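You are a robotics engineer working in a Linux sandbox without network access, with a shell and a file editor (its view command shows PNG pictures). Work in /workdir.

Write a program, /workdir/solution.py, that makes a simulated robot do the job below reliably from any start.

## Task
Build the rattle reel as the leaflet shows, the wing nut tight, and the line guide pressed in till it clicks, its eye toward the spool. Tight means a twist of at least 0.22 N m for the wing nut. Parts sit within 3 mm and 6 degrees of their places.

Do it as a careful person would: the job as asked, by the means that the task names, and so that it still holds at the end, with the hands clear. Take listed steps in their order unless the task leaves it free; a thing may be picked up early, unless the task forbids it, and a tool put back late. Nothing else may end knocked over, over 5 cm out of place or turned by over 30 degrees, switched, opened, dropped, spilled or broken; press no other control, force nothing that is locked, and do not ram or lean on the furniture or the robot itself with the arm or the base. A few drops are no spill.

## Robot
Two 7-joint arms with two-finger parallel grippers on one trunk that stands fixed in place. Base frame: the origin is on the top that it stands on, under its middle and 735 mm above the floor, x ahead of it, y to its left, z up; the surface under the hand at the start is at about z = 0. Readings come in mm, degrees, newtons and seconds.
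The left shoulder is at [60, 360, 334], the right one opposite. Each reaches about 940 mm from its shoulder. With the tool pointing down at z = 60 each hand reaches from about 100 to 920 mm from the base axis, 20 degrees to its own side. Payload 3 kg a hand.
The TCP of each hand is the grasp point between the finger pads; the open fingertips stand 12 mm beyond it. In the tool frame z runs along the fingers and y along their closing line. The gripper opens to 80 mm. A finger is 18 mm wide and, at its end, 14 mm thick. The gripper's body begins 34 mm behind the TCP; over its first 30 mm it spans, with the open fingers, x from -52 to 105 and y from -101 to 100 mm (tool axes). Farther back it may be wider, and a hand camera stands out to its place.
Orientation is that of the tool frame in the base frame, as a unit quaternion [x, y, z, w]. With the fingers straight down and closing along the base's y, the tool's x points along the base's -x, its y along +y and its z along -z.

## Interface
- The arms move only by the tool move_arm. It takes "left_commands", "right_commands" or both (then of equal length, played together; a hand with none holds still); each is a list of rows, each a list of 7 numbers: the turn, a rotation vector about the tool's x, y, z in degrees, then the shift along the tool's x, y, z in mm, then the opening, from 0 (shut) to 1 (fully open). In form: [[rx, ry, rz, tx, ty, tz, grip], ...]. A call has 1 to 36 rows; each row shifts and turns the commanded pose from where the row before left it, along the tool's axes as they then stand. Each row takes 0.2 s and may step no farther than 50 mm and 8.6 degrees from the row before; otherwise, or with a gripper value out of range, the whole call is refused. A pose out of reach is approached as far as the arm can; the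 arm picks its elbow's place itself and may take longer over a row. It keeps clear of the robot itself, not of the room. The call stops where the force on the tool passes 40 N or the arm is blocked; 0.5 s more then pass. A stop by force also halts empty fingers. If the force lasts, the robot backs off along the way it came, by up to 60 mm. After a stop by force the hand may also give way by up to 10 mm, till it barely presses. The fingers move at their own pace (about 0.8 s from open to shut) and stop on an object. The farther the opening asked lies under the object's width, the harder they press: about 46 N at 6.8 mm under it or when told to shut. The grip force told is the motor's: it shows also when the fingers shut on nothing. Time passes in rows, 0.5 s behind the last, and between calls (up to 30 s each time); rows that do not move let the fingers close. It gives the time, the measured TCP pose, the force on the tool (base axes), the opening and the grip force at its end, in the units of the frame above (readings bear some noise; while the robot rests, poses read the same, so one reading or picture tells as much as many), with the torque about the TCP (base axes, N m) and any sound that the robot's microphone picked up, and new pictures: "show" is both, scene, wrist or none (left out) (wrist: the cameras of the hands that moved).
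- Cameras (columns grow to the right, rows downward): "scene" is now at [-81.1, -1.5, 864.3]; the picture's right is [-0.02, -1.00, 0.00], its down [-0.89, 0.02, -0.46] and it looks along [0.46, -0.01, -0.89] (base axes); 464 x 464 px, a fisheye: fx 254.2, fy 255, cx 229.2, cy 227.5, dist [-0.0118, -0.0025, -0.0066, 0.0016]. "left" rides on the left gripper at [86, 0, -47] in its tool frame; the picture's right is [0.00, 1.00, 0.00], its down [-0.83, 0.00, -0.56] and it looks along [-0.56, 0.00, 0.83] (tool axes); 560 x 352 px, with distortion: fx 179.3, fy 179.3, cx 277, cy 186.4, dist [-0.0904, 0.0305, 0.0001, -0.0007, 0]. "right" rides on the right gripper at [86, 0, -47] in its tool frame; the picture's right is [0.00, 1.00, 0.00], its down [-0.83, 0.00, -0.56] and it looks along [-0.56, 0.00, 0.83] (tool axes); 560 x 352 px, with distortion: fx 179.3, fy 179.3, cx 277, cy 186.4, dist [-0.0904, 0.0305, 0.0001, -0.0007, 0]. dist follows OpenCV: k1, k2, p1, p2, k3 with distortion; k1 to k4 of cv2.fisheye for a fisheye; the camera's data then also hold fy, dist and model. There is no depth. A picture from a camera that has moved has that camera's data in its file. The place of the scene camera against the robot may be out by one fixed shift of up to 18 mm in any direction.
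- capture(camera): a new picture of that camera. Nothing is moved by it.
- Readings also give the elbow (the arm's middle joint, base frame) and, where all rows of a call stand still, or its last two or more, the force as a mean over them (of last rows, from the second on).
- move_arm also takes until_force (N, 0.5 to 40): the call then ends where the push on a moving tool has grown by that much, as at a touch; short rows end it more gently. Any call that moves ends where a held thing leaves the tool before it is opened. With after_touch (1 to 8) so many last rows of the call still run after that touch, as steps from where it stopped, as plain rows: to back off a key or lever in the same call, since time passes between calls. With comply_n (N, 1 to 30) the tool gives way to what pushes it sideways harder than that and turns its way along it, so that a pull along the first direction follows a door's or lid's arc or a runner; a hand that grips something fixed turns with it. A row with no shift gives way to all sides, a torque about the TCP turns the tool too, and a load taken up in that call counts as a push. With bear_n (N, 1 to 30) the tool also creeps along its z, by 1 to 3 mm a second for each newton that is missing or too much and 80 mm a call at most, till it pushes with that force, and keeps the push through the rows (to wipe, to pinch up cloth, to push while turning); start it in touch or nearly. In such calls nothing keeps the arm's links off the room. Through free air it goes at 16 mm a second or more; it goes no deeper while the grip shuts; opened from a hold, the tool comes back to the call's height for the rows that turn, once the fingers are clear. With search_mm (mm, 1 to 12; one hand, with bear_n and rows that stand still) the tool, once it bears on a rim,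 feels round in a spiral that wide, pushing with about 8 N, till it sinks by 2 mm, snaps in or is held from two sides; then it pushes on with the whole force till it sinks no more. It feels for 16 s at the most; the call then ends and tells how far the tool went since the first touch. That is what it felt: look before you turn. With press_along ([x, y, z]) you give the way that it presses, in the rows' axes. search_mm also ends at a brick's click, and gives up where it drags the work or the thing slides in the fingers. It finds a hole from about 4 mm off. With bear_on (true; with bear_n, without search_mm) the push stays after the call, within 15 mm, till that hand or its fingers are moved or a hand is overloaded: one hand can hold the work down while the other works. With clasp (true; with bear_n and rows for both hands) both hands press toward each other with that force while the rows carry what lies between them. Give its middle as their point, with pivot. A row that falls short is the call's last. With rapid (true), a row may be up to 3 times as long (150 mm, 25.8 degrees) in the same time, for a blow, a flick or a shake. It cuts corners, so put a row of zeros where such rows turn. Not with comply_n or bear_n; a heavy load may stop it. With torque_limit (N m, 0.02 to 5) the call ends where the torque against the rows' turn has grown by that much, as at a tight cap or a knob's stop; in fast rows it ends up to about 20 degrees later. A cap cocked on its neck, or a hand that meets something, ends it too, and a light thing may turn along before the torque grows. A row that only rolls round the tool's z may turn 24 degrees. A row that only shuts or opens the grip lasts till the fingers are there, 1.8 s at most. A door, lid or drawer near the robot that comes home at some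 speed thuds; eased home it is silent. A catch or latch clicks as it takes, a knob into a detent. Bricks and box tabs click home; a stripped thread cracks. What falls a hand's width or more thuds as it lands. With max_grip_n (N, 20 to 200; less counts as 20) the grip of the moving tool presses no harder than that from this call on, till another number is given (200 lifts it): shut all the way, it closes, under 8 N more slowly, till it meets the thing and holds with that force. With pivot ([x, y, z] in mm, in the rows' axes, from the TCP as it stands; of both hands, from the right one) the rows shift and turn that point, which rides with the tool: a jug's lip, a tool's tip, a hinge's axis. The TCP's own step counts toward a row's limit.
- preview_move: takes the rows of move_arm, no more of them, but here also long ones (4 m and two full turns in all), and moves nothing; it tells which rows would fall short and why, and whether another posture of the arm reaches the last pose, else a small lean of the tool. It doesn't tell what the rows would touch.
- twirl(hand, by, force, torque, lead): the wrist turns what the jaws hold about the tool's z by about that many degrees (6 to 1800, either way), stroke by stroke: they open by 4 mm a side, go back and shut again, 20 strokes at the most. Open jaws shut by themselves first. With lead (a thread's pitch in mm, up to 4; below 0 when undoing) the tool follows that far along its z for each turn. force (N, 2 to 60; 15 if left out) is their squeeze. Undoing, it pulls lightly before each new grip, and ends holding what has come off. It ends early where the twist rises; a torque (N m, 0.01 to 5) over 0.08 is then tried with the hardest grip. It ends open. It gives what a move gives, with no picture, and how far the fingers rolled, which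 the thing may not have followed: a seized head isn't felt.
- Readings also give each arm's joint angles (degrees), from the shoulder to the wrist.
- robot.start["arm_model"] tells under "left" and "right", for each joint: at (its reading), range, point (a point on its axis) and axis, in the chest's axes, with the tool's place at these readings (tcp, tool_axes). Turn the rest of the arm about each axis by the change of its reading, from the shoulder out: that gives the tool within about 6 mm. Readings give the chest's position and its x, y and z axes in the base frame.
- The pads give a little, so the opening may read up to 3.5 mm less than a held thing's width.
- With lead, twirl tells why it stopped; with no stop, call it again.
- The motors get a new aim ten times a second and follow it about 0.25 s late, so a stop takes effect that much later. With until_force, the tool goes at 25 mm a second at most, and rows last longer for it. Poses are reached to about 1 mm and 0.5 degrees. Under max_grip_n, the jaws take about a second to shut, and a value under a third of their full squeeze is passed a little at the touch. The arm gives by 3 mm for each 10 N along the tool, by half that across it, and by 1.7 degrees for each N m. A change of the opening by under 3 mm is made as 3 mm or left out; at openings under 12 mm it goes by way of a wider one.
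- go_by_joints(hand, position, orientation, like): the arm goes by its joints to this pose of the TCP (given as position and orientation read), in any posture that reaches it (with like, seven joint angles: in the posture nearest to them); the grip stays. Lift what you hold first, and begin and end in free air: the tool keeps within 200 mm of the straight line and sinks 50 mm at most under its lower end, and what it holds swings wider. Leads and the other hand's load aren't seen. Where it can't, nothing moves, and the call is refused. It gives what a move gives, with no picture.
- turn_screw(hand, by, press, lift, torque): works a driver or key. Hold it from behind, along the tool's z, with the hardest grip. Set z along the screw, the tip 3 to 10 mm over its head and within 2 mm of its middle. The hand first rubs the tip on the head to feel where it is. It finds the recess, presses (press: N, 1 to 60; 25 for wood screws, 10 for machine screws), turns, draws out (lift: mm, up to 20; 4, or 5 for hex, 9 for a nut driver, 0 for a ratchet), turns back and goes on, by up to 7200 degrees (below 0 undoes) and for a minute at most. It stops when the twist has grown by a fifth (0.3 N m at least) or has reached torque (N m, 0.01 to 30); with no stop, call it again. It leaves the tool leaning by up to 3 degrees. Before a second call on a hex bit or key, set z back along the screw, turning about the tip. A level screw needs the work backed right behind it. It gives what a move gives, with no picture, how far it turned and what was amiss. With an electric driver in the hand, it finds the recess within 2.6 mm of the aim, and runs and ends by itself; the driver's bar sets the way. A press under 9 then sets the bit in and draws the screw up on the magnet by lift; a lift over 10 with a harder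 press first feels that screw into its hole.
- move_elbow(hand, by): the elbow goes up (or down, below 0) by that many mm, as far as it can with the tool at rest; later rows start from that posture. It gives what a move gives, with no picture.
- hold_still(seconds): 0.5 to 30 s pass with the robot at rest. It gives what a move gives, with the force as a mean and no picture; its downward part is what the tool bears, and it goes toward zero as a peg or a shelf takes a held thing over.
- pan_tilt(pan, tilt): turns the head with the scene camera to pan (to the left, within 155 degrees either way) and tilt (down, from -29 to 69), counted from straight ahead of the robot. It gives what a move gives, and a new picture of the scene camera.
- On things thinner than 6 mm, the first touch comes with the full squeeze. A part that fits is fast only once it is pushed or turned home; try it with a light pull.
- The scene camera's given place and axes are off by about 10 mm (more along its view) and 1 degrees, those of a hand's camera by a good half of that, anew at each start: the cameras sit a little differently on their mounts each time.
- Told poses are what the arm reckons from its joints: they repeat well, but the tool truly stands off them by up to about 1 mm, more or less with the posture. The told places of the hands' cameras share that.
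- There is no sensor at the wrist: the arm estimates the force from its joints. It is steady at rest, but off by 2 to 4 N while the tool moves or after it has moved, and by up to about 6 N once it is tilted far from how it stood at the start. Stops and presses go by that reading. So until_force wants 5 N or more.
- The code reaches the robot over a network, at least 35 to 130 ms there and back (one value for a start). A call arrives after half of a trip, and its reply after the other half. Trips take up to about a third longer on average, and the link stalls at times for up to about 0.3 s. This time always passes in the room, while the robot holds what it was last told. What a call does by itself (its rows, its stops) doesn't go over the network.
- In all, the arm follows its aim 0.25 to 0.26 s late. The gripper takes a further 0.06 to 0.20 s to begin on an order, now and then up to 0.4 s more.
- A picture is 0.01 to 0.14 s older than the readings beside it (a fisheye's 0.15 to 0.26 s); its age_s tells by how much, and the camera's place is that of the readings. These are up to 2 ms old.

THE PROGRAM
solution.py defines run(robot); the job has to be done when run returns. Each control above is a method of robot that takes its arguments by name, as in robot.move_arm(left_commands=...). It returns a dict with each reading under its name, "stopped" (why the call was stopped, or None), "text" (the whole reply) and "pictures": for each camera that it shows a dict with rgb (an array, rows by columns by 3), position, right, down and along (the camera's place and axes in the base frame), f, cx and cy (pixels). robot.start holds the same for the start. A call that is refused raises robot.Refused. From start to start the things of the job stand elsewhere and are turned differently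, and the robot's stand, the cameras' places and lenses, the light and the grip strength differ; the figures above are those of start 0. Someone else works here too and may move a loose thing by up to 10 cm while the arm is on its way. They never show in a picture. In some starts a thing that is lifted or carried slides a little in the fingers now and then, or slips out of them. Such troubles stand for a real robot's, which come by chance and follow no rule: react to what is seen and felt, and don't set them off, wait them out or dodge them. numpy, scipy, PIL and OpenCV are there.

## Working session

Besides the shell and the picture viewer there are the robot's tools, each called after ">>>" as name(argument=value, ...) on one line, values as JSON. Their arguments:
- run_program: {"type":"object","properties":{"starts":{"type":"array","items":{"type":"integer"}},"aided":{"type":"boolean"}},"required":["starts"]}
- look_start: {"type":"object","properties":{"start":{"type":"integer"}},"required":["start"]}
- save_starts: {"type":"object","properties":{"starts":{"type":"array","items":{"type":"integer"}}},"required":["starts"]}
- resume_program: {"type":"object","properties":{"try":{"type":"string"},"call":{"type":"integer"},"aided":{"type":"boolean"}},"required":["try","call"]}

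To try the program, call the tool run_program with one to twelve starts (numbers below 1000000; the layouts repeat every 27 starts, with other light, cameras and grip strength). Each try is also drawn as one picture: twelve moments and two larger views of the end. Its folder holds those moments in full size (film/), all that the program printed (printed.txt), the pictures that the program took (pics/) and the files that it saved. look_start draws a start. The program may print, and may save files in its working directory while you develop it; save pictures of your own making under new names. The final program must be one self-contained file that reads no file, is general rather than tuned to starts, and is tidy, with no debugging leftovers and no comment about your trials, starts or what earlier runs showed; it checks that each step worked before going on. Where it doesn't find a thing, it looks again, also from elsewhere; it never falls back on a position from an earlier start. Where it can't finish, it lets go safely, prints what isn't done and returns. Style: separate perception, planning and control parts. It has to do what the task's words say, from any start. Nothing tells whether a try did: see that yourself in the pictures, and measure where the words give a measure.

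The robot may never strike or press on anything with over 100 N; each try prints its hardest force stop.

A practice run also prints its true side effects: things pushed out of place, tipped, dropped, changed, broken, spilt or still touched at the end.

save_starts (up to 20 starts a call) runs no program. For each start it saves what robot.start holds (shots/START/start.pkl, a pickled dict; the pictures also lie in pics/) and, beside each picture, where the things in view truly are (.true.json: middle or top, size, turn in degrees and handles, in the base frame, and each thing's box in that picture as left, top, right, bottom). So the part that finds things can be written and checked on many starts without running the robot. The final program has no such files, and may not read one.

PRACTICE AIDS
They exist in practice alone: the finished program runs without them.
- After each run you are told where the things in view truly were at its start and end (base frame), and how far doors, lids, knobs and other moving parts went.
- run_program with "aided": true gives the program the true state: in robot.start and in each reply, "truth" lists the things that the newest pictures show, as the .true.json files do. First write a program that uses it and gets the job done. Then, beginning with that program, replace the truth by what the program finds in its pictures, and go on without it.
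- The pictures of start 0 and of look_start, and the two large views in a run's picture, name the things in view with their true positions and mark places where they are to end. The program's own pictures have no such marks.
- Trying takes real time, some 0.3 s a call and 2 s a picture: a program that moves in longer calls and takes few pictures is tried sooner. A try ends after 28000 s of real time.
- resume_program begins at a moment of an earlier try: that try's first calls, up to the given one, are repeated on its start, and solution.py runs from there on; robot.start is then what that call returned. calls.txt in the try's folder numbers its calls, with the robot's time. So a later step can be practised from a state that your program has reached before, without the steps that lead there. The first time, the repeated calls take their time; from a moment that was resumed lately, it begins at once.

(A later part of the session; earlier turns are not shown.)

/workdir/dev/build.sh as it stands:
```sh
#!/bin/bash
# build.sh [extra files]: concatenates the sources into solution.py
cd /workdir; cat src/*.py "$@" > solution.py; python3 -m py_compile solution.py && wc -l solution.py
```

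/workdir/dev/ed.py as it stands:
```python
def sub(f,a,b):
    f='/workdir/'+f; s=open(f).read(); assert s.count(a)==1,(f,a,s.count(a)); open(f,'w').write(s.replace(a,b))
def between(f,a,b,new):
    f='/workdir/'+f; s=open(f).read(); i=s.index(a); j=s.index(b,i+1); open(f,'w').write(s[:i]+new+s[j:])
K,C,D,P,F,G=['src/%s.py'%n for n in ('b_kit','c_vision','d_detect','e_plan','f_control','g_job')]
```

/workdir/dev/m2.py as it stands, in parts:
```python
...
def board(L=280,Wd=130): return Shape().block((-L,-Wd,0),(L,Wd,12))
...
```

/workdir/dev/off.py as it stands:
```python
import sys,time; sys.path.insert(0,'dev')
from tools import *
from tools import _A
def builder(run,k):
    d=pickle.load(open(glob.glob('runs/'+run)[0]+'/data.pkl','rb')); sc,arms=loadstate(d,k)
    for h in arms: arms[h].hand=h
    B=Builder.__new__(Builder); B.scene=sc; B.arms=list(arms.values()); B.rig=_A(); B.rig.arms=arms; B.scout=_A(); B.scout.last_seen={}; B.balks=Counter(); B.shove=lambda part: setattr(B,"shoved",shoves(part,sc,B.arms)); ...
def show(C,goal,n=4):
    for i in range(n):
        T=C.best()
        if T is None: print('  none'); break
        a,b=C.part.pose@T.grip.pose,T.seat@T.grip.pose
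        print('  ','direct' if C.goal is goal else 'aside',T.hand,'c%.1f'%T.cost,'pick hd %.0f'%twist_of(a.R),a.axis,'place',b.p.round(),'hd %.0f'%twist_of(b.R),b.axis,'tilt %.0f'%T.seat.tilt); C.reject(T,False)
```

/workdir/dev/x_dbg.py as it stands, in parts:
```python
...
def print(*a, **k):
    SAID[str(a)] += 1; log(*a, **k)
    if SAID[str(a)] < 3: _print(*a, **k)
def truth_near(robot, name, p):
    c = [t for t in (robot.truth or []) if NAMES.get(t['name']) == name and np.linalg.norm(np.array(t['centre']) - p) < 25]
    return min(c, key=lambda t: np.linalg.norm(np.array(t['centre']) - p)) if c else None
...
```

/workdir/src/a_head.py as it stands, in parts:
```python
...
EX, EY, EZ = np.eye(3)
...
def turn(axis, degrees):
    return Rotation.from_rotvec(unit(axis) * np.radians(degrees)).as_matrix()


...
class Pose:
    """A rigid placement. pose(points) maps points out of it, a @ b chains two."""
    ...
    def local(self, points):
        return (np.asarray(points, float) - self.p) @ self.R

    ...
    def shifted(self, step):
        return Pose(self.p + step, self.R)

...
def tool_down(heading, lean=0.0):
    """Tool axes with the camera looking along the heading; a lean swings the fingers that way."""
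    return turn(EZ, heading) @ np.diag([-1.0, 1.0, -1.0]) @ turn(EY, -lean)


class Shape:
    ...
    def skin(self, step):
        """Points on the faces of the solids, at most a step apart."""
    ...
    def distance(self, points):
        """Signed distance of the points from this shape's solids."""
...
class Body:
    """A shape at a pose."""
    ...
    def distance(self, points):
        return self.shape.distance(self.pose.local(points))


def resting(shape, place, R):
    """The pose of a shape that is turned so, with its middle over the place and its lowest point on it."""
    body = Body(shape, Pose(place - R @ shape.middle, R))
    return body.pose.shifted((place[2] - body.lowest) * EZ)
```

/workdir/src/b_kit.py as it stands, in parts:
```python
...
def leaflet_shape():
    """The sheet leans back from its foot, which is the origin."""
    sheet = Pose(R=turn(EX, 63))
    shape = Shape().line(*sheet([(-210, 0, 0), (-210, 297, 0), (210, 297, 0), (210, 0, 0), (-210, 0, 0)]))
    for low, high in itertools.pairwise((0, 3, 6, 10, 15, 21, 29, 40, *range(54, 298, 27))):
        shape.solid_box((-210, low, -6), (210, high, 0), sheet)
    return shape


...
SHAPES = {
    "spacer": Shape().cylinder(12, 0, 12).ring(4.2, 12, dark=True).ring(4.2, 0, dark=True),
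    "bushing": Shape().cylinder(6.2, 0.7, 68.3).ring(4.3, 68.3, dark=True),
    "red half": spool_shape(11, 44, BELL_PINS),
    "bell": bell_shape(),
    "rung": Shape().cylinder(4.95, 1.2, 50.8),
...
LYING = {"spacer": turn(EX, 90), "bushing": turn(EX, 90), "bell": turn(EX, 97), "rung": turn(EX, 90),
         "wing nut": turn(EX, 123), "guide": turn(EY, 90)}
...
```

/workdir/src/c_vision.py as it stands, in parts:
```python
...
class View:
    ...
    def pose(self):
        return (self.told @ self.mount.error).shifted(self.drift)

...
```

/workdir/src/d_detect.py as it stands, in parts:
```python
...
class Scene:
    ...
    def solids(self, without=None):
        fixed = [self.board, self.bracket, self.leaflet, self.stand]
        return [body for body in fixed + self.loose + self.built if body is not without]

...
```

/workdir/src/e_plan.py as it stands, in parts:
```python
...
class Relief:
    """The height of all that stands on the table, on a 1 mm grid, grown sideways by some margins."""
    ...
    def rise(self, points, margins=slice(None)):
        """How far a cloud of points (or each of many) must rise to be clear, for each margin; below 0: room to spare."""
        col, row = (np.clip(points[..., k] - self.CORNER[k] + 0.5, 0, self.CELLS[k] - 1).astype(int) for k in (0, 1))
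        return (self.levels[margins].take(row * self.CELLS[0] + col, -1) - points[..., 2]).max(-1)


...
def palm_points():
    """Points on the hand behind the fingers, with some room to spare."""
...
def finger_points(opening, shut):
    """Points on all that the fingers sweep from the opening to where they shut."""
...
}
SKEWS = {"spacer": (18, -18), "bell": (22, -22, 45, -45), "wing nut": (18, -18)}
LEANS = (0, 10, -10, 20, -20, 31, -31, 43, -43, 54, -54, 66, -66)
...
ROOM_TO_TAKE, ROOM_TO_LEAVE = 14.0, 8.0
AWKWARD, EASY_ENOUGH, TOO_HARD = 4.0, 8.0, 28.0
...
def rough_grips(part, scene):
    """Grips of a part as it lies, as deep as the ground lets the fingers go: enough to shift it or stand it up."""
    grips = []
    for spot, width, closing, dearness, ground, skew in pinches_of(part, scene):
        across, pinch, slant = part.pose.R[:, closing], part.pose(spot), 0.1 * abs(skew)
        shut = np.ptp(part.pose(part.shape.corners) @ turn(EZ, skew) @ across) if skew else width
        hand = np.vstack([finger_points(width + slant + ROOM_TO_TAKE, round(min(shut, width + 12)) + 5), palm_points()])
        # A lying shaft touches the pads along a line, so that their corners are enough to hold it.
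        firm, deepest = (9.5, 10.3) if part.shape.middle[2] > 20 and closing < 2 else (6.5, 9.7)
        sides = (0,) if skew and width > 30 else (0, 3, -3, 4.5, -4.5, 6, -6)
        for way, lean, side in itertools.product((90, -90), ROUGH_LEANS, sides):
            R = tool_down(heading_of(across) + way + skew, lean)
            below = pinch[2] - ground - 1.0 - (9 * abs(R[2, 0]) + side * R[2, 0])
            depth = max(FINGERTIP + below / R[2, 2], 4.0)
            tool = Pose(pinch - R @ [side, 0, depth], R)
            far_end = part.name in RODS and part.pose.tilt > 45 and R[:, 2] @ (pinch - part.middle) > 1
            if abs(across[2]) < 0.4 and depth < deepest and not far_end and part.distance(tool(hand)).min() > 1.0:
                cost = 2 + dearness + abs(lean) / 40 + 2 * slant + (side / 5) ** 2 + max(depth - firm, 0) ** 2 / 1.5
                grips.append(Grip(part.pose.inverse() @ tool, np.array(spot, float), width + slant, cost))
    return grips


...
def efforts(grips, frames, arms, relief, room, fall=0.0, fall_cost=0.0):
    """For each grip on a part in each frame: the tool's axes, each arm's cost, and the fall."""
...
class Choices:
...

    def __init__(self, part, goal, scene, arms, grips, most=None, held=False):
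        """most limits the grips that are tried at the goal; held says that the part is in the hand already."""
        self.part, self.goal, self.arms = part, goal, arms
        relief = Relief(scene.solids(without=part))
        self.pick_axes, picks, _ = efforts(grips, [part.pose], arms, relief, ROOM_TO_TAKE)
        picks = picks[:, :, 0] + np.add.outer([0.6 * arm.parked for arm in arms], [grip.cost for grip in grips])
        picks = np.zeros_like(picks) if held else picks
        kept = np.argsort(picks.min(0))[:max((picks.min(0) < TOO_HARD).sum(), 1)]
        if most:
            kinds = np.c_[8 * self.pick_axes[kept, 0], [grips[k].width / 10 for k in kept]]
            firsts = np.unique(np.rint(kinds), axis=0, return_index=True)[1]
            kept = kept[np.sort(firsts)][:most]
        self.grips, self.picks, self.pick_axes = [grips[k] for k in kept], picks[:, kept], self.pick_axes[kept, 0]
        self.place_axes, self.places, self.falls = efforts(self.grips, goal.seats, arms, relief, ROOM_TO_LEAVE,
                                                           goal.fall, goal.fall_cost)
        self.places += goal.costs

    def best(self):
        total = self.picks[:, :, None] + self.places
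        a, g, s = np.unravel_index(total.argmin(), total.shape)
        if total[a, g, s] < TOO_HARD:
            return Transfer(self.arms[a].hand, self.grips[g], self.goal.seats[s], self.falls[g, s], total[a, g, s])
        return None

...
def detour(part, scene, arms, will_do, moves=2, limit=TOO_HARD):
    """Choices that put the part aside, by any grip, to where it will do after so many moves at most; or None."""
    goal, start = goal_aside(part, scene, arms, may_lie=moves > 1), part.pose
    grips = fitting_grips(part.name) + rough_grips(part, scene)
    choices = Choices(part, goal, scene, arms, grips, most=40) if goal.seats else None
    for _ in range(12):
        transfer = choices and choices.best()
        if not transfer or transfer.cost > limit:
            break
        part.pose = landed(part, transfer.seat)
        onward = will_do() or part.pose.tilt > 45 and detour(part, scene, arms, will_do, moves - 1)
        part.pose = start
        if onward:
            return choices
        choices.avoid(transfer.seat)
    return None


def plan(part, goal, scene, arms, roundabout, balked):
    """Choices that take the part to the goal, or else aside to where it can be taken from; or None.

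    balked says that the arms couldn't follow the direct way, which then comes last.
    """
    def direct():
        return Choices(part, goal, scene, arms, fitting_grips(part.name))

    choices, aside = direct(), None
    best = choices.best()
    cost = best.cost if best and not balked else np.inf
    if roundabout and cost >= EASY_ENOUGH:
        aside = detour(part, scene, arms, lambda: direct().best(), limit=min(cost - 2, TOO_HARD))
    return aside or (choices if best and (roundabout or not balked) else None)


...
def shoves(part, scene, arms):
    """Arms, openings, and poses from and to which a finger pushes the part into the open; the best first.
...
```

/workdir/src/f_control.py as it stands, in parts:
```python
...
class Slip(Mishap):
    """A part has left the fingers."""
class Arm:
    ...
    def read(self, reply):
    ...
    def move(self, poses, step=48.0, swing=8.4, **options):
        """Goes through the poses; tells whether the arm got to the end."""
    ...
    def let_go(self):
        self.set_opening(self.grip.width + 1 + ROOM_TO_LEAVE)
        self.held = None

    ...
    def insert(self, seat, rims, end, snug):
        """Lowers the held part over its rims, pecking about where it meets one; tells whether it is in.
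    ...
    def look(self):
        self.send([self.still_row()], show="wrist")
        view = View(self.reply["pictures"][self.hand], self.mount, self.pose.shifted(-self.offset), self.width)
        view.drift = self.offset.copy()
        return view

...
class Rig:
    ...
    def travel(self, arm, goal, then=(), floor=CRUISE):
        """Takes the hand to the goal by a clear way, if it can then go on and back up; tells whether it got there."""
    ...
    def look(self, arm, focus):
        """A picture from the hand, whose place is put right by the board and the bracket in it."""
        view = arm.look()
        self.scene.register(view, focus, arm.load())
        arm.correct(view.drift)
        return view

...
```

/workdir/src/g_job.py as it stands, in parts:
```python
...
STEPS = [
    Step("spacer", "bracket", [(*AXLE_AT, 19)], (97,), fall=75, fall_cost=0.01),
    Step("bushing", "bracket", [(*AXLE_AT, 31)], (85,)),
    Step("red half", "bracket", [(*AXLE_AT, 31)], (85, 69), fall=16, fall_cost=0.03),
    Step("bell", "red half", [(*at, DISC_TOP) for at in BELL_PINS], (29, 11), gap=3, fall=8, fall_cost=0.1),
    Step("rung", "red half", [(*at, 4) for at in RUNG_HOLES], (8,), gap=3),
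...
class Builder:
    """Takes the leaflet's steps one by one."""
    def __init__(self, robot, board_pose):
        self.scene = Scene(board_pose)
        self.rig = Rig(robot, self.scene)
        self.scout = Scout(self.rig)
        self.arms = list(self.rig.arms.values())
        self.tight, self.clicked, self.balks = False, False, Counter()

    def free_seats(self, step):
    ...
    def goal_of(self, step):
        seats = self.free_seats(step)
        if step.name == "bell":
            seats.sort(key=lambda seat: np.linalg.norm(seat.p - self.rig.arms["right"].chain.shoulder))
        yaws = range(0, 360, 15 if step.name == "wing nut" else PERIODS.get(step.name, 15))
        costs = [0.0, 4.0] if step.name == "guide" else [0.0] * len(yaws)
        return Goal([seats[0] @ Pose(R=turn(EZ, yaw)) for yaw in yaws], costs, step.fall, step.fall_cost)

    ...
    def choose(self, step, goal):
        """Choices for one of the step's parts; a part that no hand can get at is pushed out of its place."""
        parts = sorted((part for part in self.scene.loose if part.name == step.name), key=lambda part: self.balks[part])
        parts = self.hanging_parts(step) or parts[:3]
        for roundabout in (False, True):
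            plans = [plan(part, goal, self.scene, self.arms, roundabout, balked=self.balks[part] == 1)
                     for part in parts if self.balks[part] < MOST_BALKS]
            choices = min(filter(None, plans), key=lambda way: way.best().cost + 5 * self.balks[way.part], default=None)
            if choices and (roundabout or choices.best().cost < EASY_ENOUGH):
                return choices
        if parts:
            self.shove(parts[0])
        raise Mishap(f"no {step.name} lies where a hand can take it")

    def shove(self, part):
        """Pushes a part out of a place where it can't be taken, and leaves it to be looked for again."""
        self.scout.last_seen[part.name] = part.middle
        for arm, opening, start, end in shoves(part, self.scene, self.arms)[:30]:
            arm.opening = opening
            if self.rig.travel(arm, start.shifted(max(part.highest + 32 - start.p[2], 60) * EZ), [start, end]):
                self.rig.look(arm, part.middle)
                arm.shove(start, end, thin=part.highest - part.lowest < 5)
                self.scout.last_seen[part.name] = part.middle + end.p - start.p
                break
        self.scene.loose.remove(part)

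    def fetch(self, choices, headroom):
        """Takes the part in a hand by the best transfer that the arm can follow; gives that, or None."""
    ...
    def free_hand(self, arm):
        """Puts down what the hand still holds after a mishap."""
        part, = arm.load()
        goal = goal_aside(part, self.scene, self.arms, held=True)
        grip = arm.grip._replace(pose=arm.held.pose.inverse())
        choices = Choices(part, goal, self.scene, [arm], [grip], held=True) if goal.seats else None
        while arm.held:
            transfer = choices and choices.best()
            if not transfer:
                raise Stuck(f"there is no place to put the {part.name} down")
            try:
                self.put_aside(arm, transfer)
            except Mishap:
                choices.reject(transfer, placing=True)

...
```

```bash
cd /workdir; python3 - <<'EOF'
import sys; sys.path.insert(0,'dev')
from ed import *
sub(K,'(0, 3, 6, 10, 15, 21, 29, 40, *range(54, 298, 27))','(0, 3, 6, 10, 15, 21, 29, 40, 54, 67, 81, 94, *range(108, 298, 27))')
sub(P,'"bell": (22, -22, 45, -45)','"bell": (11, -11, 22, -22, 33, -33, 45, -45)')
sub(P,'''        sides = (0,) if skew and width > 30 else (0, 3, -3, 4.5, -4.5, 6, -6)
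''','''        sides = (0,) if skew and width > 30 else (0, 3, -3, 4.5, -4.5, 6, -6) + (7.5, -7.5) * (closing == 2)
''')
sub(P,'''grips, most=None, held=False):
        """most limits the grips that are tried at the goal; held says that the part is in the hand already."""
        self.part, self.goal, self.arms = part, goal, arms
''','''grips, most=None, held=False, limit=TOO_HARD):
        """most limits the grips that are tried at the goal; held says that the part is in the hand already."""
        self.part, self.goal, self.arms, self.limit = part, goal, arms, limit
''')
sub(P,'[:max((picks.min(0) < TOO_HARD).sum(), 1)]','[:max((picks.min(0) < limit).sum(), 1)]')
sub(P,'if total[a, g, s] < TOO_HARD:','if total[a, g, s] < self.limit:')
sub(P,'grips, most=40) if goal.seats','grips, most=40, limit=limit) if goal.seats')
sub(P,'        if not transfer or transfer.cost > limit:\n','        if not transfer:\n')
sub(P,'def plan(part, goal, scene, arms, roundabout, balked):','def plan(part, goal, scene, arms, roundabout, balked, limit):')
sub(P,'''    balked says that the arms couldn't follow the direct way, which then comes last.
''','''    balked says that the arms couldn't follow the direct way, which then comes last; limit is the most that a move may cost.
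''')
sub(P,'limit=min(cost - 2, TOO_HARD))','limit=min(cost - 2, limit))')
sub(G,'''        self.tight, self.clicked, self.balks = False, False, Counter()
''','''        self.tight, self.clicked, self.balks, self.impasses = False, False, Counter(), Counter()
''')
sub(G,'''        """Choices for one of the step's parts; a part that no hand can get at is pushed out of its place."""
''','''        """Choices for one of the step's parts.

        A part that no hand can get at is pushed out of its place; where that can't be done, poorer grips will do next time.
        """
        limit = TOO_HARD + 12 * self.impasses[step.name]
''')
sub(G,'balked=self.balks[part] == 1)','self.balks[part] == 1, limit)')
sub(G,'''                break
        self.scene.loose.remove(part)
''','''                break
        else:
            self.impasses[part.name] += 1
        self.scene.loose.remove(part)
''')
EOF
sed -i 's/B.balks=Counter();/B.balks=Counter(); B.impasses=Counter();/' dev/off.py
cat > dev/t_gap.py <<'EOF'
from off import *
K={'bell':5,'rung':8,'bushing':1,'guide':15,'washer':13,'wing nut':14,'spacer':0}
for name in os.environ['PARTS'].split(','):
  step=[s for s in STEPS if s.name==name][0]
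  for where in os.environ.get('WHERE','foot,edge').split(','):
    for yaw in [int(a) for a in os.environ.get('YAWS','0,20,50,90').split(',')]:
        B=builder('063_start300',K[name]); sc=B.scene; sc.loose=[b for b in sc.loose if b.name!=name]
        for off in (np.arange(0,40,.5) if where=='foot' else np.arange(40,0,-.5)):
            p=sc.leaflet.pose([float(os.environ.get('X',-8)),-off,0]); p[2]=0
            R=turn(EZ,sc.leaflet.pose.yaw+90+yaw)@LYING[name] if name in LYING else turn(EZ,yaw)
            part=Body(SHAPES[name],resting(SHAPES[name],p,R),name); skin=part.pose(part.shape.skin(2))
            if min(sc.leaflet.distance(skin).min(),sc.board.distance(skin).min())>0: break
        else: continue
        sc.loose.append(part); B.impasses[name]=2
        goal=B.goal_of(step); t=time.time(); B.shoved=None
        try: C=B.choose(step,goal); T=C.best(); r='%s c%.1f w%.0f grip %.1f'%(T.hand,T.cost,T.grip.width,T.grip.cost)
        except Mishap: r='shoves %d'%len(B.shoved)
        print(name,where,off,yaw,r,'%.0fs'%(time.time()-t),flush=True)
EOF
(PARTS=bell,rung timeout 560 python3 -c "import sys,os;sys.path.insert(0,'dev');exec(open('dev/t_gap.py').read())" > /tmp/g1.txt 2>&1 &
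PARTS="bushing,guide,wing nut,spacer,washer" YAWS=0,20,90 timeout 560 python3 -c "import sys,os;sys.path.insert(0,'dev');exec(open('dev/t_gap.py').read())" > /tmp/g2.txt 2>&1; wait); cat /tmp/g1.txt /tmp/g2.txt
```

```text
bell foot 5.5 0 shoves 5 18s
bell foot 5.0 20 shoves 5 16s
bell foot 6.5 50 right c37.6 w19 grip 15.4 33s
bell foot 7.0 90 right c21.5 w16 grip 7.3 36s
bell edge 24.5 0 right c18.7 w18 grip 5.2 46s
bell edge 22.0 20 right c22.2 w20 grip 8.9 40s
bell edge 21.0 50 right c26.2 w19 grip 10.5 32s
bell edge 23.5 90 right c16.7 w15 grip 3.3 32s
rung foot 3.5 0 shoves 0 3s
rung foot 11.5 20 shoves 12 2s
rung edge 27.5 0 right c26.5 w50 grip 10.8 4s
rung edge 19.5 20 shoves 15 2s
bushing foot 4.0 0 shoves 0 3s
bushing edge 26.0 0 shoves 0 3s
guide foot 7.5 90 shoves 3 7s
guide edge 23.5 90 right c22.4 w61 grip 6.9 8s
wing nut foot 8.0 90 shoves 15 2s
wing nut edge 19.5 90 right c28.0 w41 grip 8.4 5s
spacer foot 7.5 0 shoves 8 5s
spacer foot 9.0 20 shoves 10 6s
spacer foot 6.0 90 shoves 4 7s
spacer edge 21.0 0 right c17.1 w12 grip 4.4 12s
spacer edge 20.0 20 right c19.2 w12 grip 6.3 11s
spacer edge 26.5 90 shoves 97 5s
washer foot 13.0 0 shoves 8 6s
washer foot 13.0 20 shoves 8 6s
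washer foot 13.0 90 shoves 8 8s
washer edge 20.5 0 shoves 26 4s
washer edge 20.5 20 shoves 28 6s
washer edge 20.5 90 shoves 26 7s
```

```bash
cd /workdir; cat > dev/t.py <<'EOF'
from off import *
for name,k,off,yaw in (('bell',5,5.5,0),('bell',5,5,20),('rung',8,3.5,0),('bushing',1,4,0)):
  B=builder('063_start300',k); sc=B.scene; sc.loose=[b for b in sc.loose if b.name!=name]
  p=sc.leaflet.pose([-8,-off,0]); p[2]=0
  part=Body(SHAPES[name],resting(SHAPES[name],p,turn(EZ,sc.leaflet.pose.yaw+90+yaw)@LYING[name]),name); sc.loose.append(part)
  G=rough_grips(part,sc); rel=Relief(sc.solids(part)); rows=[]
  for g in G:
    t=part.pose@g.pose; f=finger_points(g.width+ROOM_TO_TAKE,g.width)
    rf=rel.rise(t(f)); rp=rel.rise(t(palm_points()))
    rows.append((max(rf[0]+.9,rp[1]+.5),g.cost,g.width,rf[0],rp[1],*(sc.leaflet.pose.R.T@t.axis),*(sc.leaflet.pose.R.T@t.R[:,0])[:2],*sc.leaflet.pose.local(t.p), sc.leaflet.distance(t(f)).min(), sc.leaflet.distance(t(palm_points())).min()))
  rows=np.array(rows); print(name,off,yaw,sc.leaflet.pose.local(part.middle)); print(rows[np.argsort(rows[:,0])][:5].round(1))
  c=efforts(G,[part.pose],B.arms,rel,ROOM_TO_TAKE)[1][:,:,0]; print('   pick', c.min(1),(c+[g.cost for g in G]).min(1))
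  for a,o,s,e in shoves(part,sc,B.arms)[:3]: print('   shove',a.hand,o,sc.leaflet.pose.local(s.p),sc.leaflet.pose.local(e.p),sc.leaflet.pose.R.T@s.axis)
EOF
python3 -c "import sys,os;sys.path.insert(0,'dev');exec(open('dev/t.py').read())"
```

```text
bell 5.5 0 [-8.   -5.41  7.54]
[[  1.4   9.6  17.8  -1.    0.9   0.    0.2  -1.    0.   -1.   -7.8 -12.1  15.4   2.8   4.4]
 [  1.4  11.8  17.8  -1.    0.9   0.    0.2  -1.    0.   -1.   -7.8 -13.6  15.4   4.2   5.8]
 [  4.2  14.   18.9   3.3   2.3  -0.    0.2  -1.    0.2  -1.   -6.2 -13.5  15.4  -0.8   3.1]
 [  4.2  14.   18.9   3.3   0.9   0.    0.2  -1.   -0.2  -1.   -9.3 -13.5  15.4  -0.8   3.1]
 [  5.7   9.6  17.8   4.8  -3.2   0.    0.4  -0.9   0.   -0.9  -7.8  -9.3  16.1   0.3  14.5]]
   pick [inf inf] [inf inf]
   shove right 0.0 [-38.13  -8.35  22.92] [ 11.84 -10.16  22.94] [ 0.01  0.33 -0.94]
   shove right 0.0 [-38.13  -8.35  22.92] [ 51.81 -11.6   22.96] [ 0.01  0.33 -0.94]
   shove right 80.0 [ 17.83 -10.43  18.47] [ 67.8  -12.23  18.49] [ 0.01  0.33 -0.94]
bell 5 20 [-8.   -4.91  7.54]
[[  1.4  16.2  20.   -1.    0.9   0.    0.2  -1.   -0.   -1.   -8.1 -13.   15.4   2.7   4.7]
 [  2.8  14.   20.   -0.3   2.3   0.    0.2  -1.   -0.   -1.   -8.  -11.5  15.3   1.3   3.3]
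 [  4.2  14.   18.9   3.3   2.3  -0.    0.2  -1.    0.2  -1.   -6.5 -12.9  15.4  -0.6   3. ]
 [  5.7  14.   20.    4.8  -3.2   0.    0.4  -0.9  -0.   -0.9  -7.9  -8.7  16.1  -0.2  13.4]
 [ 10.8  11.3  20.    9.9   7.7   0.    0.5  -0.9  -0.   -0.9  -7.8  -6.5  16.3  -2.4  19. ]]
   pick [inf inf] [inf inf]
   shove right 0.0 [-38.13  -7.85  22.92] [11.84 -9.66 22.94] [ 0.01  0.33 -0.94]
   shove right 80.0 [14.83 -9.77 22.94] [ 64.8  -11.57  22.96] [ 0.01  0.33 -0.94]
   shove right 0.0 [-38.13  -7.85  22.92] [ 51.81 -11.1   22.95] [ 0.01  0.33 -0.94]
rung 3.5 0 [-8.   -3.44  4.99]
[[13.6 14.8 50.  12.7 11.5  0.   0.7 -0.7 -0.   0.7 -8.  -5.5 16.2 -1.4 19.5]
 [15.4 11.  50.  14.5  7.2  0.   0.7 -0.7 -0.   0.7 -8.  -3.5 16.2 -2.1 17.6]
 [17.9 13.7 50.  17.  10.3  0.   0.5 -0.9  0.  -0.9 -8.  -3.1 16.2 -1.8 16.5]
 [19.4 12.9 50.  18.5  5.1  0.   0.4 -0.9  0.  -0.9 -8.  -1.8 16.  -2.4  7.9]
 [20.6 12.3 50.  19.7  8.6  0.   0.3 -0.9  0.  -0.9 -8.  -0.8 15.6 -1.9  0.6]]
   pick [inf inf] [inf inf]
bushing 4 0 [-8.   -3.93  6.25]
[[12.  12.9 66.   7.3 11.5  0.   0.7 -0.7 -0.   0.7 -8.  -6.9 16.2 -0.4 20.7]
 [12.2 11.9 66.  11.3  0.6  0.   0.4 -0.9  0.  -0.9 -8.  -5.1 16.  -1.4 10.7]
 [13.  11.2 66.   7.8 12.5  0.   0.2 -1.   0.  -1.  -8.  -6.2 15.3 -1.5 -0.6]
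 [13.6  9.5 66.  12.7 11.5  0.   0.7 -0.7 -0.   0.7 -8.  -4.9 16.2 -1.3 18.9]
 [15.4  8.8 66.  14.5  7.2  0.   0.7 -0.7 -0.   0.7 -8.  -2.8 16.2 -2.4 17. ]]
   pick [inf inf] [inf inf]
```

```bash
cd /workdir; python3 - <<'EOF'
import sys; sys.path.insert(0,'dev')
from ed import *
sub(K,'(0, 3, 6, 10, 15, 21, 29, 40, 54, 67, 81, 94, *range(108, 298, 27))','[*range(0, 12, 3), *range(12, 81, 6), *range(81, 298, 27)]')
EOF
cat dev/x_near2.py; cat dev/x_drop3.py; sed -n 1,95p dev/x_dbg.py | cut -c1-220
(PARTS=bell WHERE=foot YAWS=0,10,20,35 timeout 560 python3 -c "import sys,os;sys.path.insert(0,'dev');exec(open('dev/t_gap.py').read())" > /tmp/g1.txt 2>&1 &
PARTS=bell WHERE=foot YAWS=170,130,-60 X=90 timeout 560 python3 -c "import sys,os;sys.path.insert(0,'dev');exec(open('dev/t_gap.py').read())" > /tmp/g2.txt 2>&1; wait); cat /tmp/g1.txt /tmp/g2.txt
```

```text
def run(robot):
    np.set_printoptions(precision=0, suppress=True)
    B = Builder(robot, locate_board(robot)); L, R = B.rig.arms['left'], B.rig.arms['right']
    B.rig.park(R); print('parked', R.joints)
    for like in ([40, 0, -125, 117, 0, 63, 0], [-140, 0, 55, 117, 0, 63, 0], [40, -25, -125, 120, -20, 70, 0], [-30, -10, -52, 119, -9, 68, 7], [-140, 20, 60, 120, 20, 60, 0], [-20, -10, 0, 130, 0, 60, 0], [-140, 20, 60, 120, 20, 60, 0], [-20, -10, 0, 130, 0, 60, 0]):
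        _, _, p, Rm = R.chain.forward(np.array([like], float)); t = R.reply['time']
        try:
            R.read(robot.go_by_joints(hand='right', position=p[0].tolist(), orientation=Rotation.from_matrix(Rm[0]).as_quat().tolist(), like=like)); R.aim = R.pose
        except robot.Refused as e: print('refused', e)
        j = R.joints; dt = R.reply['time'] - t
        L.move([L.aim.shifted(100 * EZ), L.aim]); R.read(L.reply)
        print(like, p[0], j, 'later', R.joints, round(dt, 1), [l for l in R.reply['text'].split('\n') if not l.startswith(('left', 'right', 'time', 'chest', 'head'))])

_survey = Scout.survey
def _survey2(self):
    global _rng
    _rng = np.random.default_rng(int(ROBOT.start['pictures']['scene']['rgb'].astype(np.int64).sum() % 100003))
    names = ['washer', 'wing nut', 'guide', 'bell', 'rung', 'cream half', 'spacer', 'bushing', 'red half']
    p = np.array([4, 3, 2, 2, 1, 1, 1, 1, 1.]); _left.update(_rng.choice(names, 2, replace=False, p=p / p.sum()).tolist()); log('drops', dict(_left))
    _survey(self)
Scout.survey = _survey2


# ---- development driver
import traceback, base64, zlib
np.set_printoptions(precision=1, suppress=True, linewidth=170)
VIEWS = []; LOG = open('log.txt', 'w'); _print = print
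def log(*a, **k): _print(*a, file=LOG, flush=True, **k)
SAID = Counter()
def print(*a, **k):
    SAID[str(a)] += 1; log(*a, **k)
    if SAID[str(a)] < 3: _print(*a, **k)
def truth_near(robot, name, p):
    c = [t for t in (robot.truth or []) if NAMES.get(t['name']) == name and np.linalg.norm(np.array(t['centre']) - p) < 25]
    return min(c, key=lambda t: np.linalg.norm(np.array(t['centre']) - p)) if c else None
def hook(cls, name, after=None, before=None):
    f = getattr(cls, name)
    def g(self, *a, **k):
        b = before(self, *a, **k) if before else None
        r = f(self, *a, **k)
        if after: after(self, r, b, *a, **k)
        return r
    setattr(cls, name, g)
FITS, SETTLED, _fit, _settle = [], [0], fit, settle
def fit(views, bodies, *a, **k):
    r = _fit(views, bodies, *a, **k); FITS[:] = [(r, bodies[0][0])]; return r
def settle(*a, **k):
    r = _settle(*a, **k); SETTLED.append(r); return r
_send = Arm.send
def _sent(arm, rows, **k):
    r = _send(arm, rows, **k); s = arm.reply['stopped']
    if s and not any(w in s for w in ('as much as was asked', 'left the tool', 'torque')): print(' HARD', arm.robot.n, arm.hand, arm.pose.p, arm.force, s[:80])
    return r
Arm.send = _sent
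def _look(arm, v, b): VIEWS.append((v, pack(v, hand=arm.hand, n=arm.robot.n, truth=arm.robot.truth, held=None if arm.held is None else (arm.held.name, arm.held.pose.p, arm.held.pose.R))))
def _flush():
    for i, x in enumerate(VIEWS):
        if isinstance(x, tuple): x[1]['drift'] = x[0].drift; x[1]['mount'] = (x[0].mount.error.p, x[0].mount.error.R); x[1]['board_colour'] = x[0].mount.board_colour; VIEWS[i] = x[1]
hook(Arm, 'look', _look)
def _fetch(B, T, p0, C, headroom):
    if T is None: log(' no transfer'); return
    arm = B.rig.arms[T.hand]; part = C.part
    log(' take%s %s c%.1f lean %d hd %.0f>%.0f fall %.0f agr %.2f moved' % ('' if headroom != 40 else ' ASIDE tilt %.0f>%.0f' % (part.pose.tilt, T.seat.tilt), T.hand[0], T.cost, np.degrees(np.arcsin(-arm.pose.R[2, 0])), 
hook(Builder, 'fetch', _fetch, lambda B, C, *a: C.part.pose.p)
def _align(B, end, h0, arm, step, seat, margin):
    log(' held %.2f end %.1f d' % (FITS[-1][0], end), arm.held.pose(arm.grip.pinch) - h0(arm.grip.pinch), Rotation.from_matrix(arm.held.pose.R @ h0.R.T).as_rotvec(degrees=True), 'off', arm.offset, ('yaw %.1f' % B.scene.f
hook(Builder, 'align', _align, lambda B, arm, *a: arm.held.pose)
def _lower(arm, short, b, place, rims=(), end=0, up=None):
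    if arm.reply['stopped']: log('  touch', 'holding' if arm.held else 'empty', arm.pose.p - place.p, 'F', arm.force)
hook(Arm, 'lower', _lower)
_so = Arm.set_opening
def _set(arm, o, **k):
    _so(arm, o, **k)
    if o == 0: arm.closed = arm.width
Arm.set_opening = _set
hook(Arm, 'take', lambda arm, r, b, part, grip: r or log('  missed', arm.hand, getattr(arm, 'closed', None), grip.width, grip.pose.local(grip.pinch), grip.pinch, arm.pose.axis))
def _shows(sc, r, b, view, part):
    t = truth_near(ROBOT, part.name, part.middle)
    log(' seen %s %.2f n%d' % (r, FITS[-1][0], len(visible_edges(view, part, sc.solids(part))[0])), FITS[-1][1].pose.p - part.pose.p, 'true', t and (np.array(t['centre']) - part.middle, t['yaw'], t['tilt']))
hook(Scene, 'shows', _shows)
def _search(sc, r, b, views, name, *a, **k): log(' search', name, len(views), [(round(q, 2), x.middle.round(), round(x.pose.tilt)) for q, x in r])
hook(Scene, 'candidates', _search)
hook(Rig, 'unwind', lambda rig, r, b, arm: print('  UNWIND', arm.hand, r))
hook(Arm, 'shove', lambda arm, r, b, s, e, thin: print('  SHOVE', arm.hand, s.p, e.p, s.axis))
hook(Arm, 'spare_forearm', lambda arm, r, b, rel: arm.robot.n > b[0] and print('  ELBOW', arm.hand, arm.pose.p, b[1], arm.joints, r), lambda arm, rel: (arm.robot.n, arm.joints))
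def state(B):
    P = lambda q: (q.p, q.R)
    return dict(fixed=[P(b.pose) for b in (B.scene.board, B.scene.bracket, B.scene.leaflet)], loose=[(b.name, P(b.pose)) for b in B.scene.loose], built=[(b.name, P(b.pose)) for b in B.scene.built],
                arms={h: (P(a.mount.error), a.mount.board_colour, a.offset, a.parked, a.opening) for h, a in B.rig.arms.items()}, model={k: MODEL[k] for k in ('arm_model', 'chest position', 'chest axes')})
def restore(robot, S):
    robot.start = {**robot.start, **S['model']}
    B = Builder(robot, Pose(*S['fixed'][0])); sc = B.scene; sc.bracket.pose = Pose(*S['fixed'][1]); sc.leaflet.pose = Pose(*S['fixed'][2])
    sc.loose, sc.built = ([Body(SHAPES[n], Pose(*p), n) for n, p in S[k]] for k in ('loose', 'built'))
    B.tight = S.get('tight', False); B.scout.last_seen = S.get('last_seen', {})
    for h, (e, c, o, pk, op) in S['arms'].items():
        a = B.rig.arms[h]; a.mount.error = Pose(*e); a.mount.board_colour = c; a.correct(o); a.parked = pk; a.opening = op
    return B
STATES = {}
def _attempt(B, action, *a):
    if len(B.scene.built) >= globals().get('LAST', 99): raise Stuck('LAST')
    _flush(); k = len(B.scene.built); st = (ROBOT.n, dict(state(B), tight=B.tight, last_seen=dict(B.scout.last_seen))); STATES.setdefault(k, st); STATES['c%d' % ROBOT.n] = st
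    log(k, action.__name__, getattr(a[0], 'name', '') if a else '', 'call', ROBOT.n, 't %.0f' % ROBOT.last['time'], 'short', ROBOT.short)
hook(Builder, 'attempt', None, _attempt)
hook(Arm, 'screw_down', lambda arm, r, b, *a: print('  screwed', r[0], round(r[1]), arm.torque[2]))
hook(Arm, 'stroke', lambda arm, r, b, **k: log('  stroke', r[0], round(r[1]), arm.pose.p, arm.force, arm.torque[2], arm.width, arm.joints[[2, 6]]))
hook(Scene, 'stance_of', lambda sc, r, b, v, rung: log('  stance %.2f %.0f' % (r[0], r[1].pose.tilt), len(v)))
_mv = Arm.move
def _move(arm, poses, *a, **k):
    r = _mv(arm, poses, *a, **k)
    if k.get('until_force', 0) > 8: log('  press', k['until_force'], arm.pose.p, arm.clicked)
    elif not r and 'until_force' not in k: print('  STOP', arm.robot.n, arm.pose.p, (arm.reply['stopped'] or 'reach')[:90])
    return r
Arm.move = _move
def run(robot):
    global MODEL, ROBOT
    ROBOT = robot = Rec(robot); B = None
bell foot 5.5 0 right c27.8 w18 grip 11.8 53s
bell foot 4.5 10 right c30.5 w19 grip 14.0 34s
bell foot 5.0 20 right c32.7 w20 grip 16.2 37s
bell foot 6.0 35 right c35.0 w21 grip 18.4 48s
bell foot 4.5 170 right c29.8 w19 grip 14.0 38s
bell foot 6.5 130 right c29.7 w19 grip 13.9 37s
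bell foot 10.0 -60 right c20.1 w17 grip 10.8 17s
```

```bash
cd /workdir; cat > dev/x_gap.py <<'EOF'

LAST = 6
GAP = Counter({'bell': 2})
_fit_part = Builder.fit_part
def _fp(B, arm, step, transfer):
    lf = B.scene.leaflet.pose; rng = np.random.default_rng(ROBOT.n)
    if GAP[step.name] > 0:
        for lean, x in itertools.product((30, -30), rng.permutation([-40, 0, 40, 80, 120])):
            R = tool_down(lf.yaw + 90, lean); goal = Pose(lf([x, rng.uniform(-9, -2), 36]), R)
            if R[:, 2] @ lf.R[:, 1] > 0 and B.rig.travel(arm, goal.shifted(70 * EZ), [goal]):
                GAP[step.name] -= 1
                arm.move([goal], step=10.0); arm.let_go(); arm.rise(70, 20.0); arm.look()
                t = truth_near(ROBOT, step.name, lf([x, -12, 8])); print('  GAP', step.name, ROBOT.n, t and (lf.local(np.array(t['centre'])), t['yaw'], t['tilt']))
                B.scout.last_seen[step.name] = goal.p
                raise Slip('dropped into the gap')
    _fit_part(B, arm, step, transfer)
Builder.fit_part = _fp
EOF
dev/build.sh dev/rec.py dev/x_dbg.py dev/x_gap.py
```

```text
2771 solution.py
```

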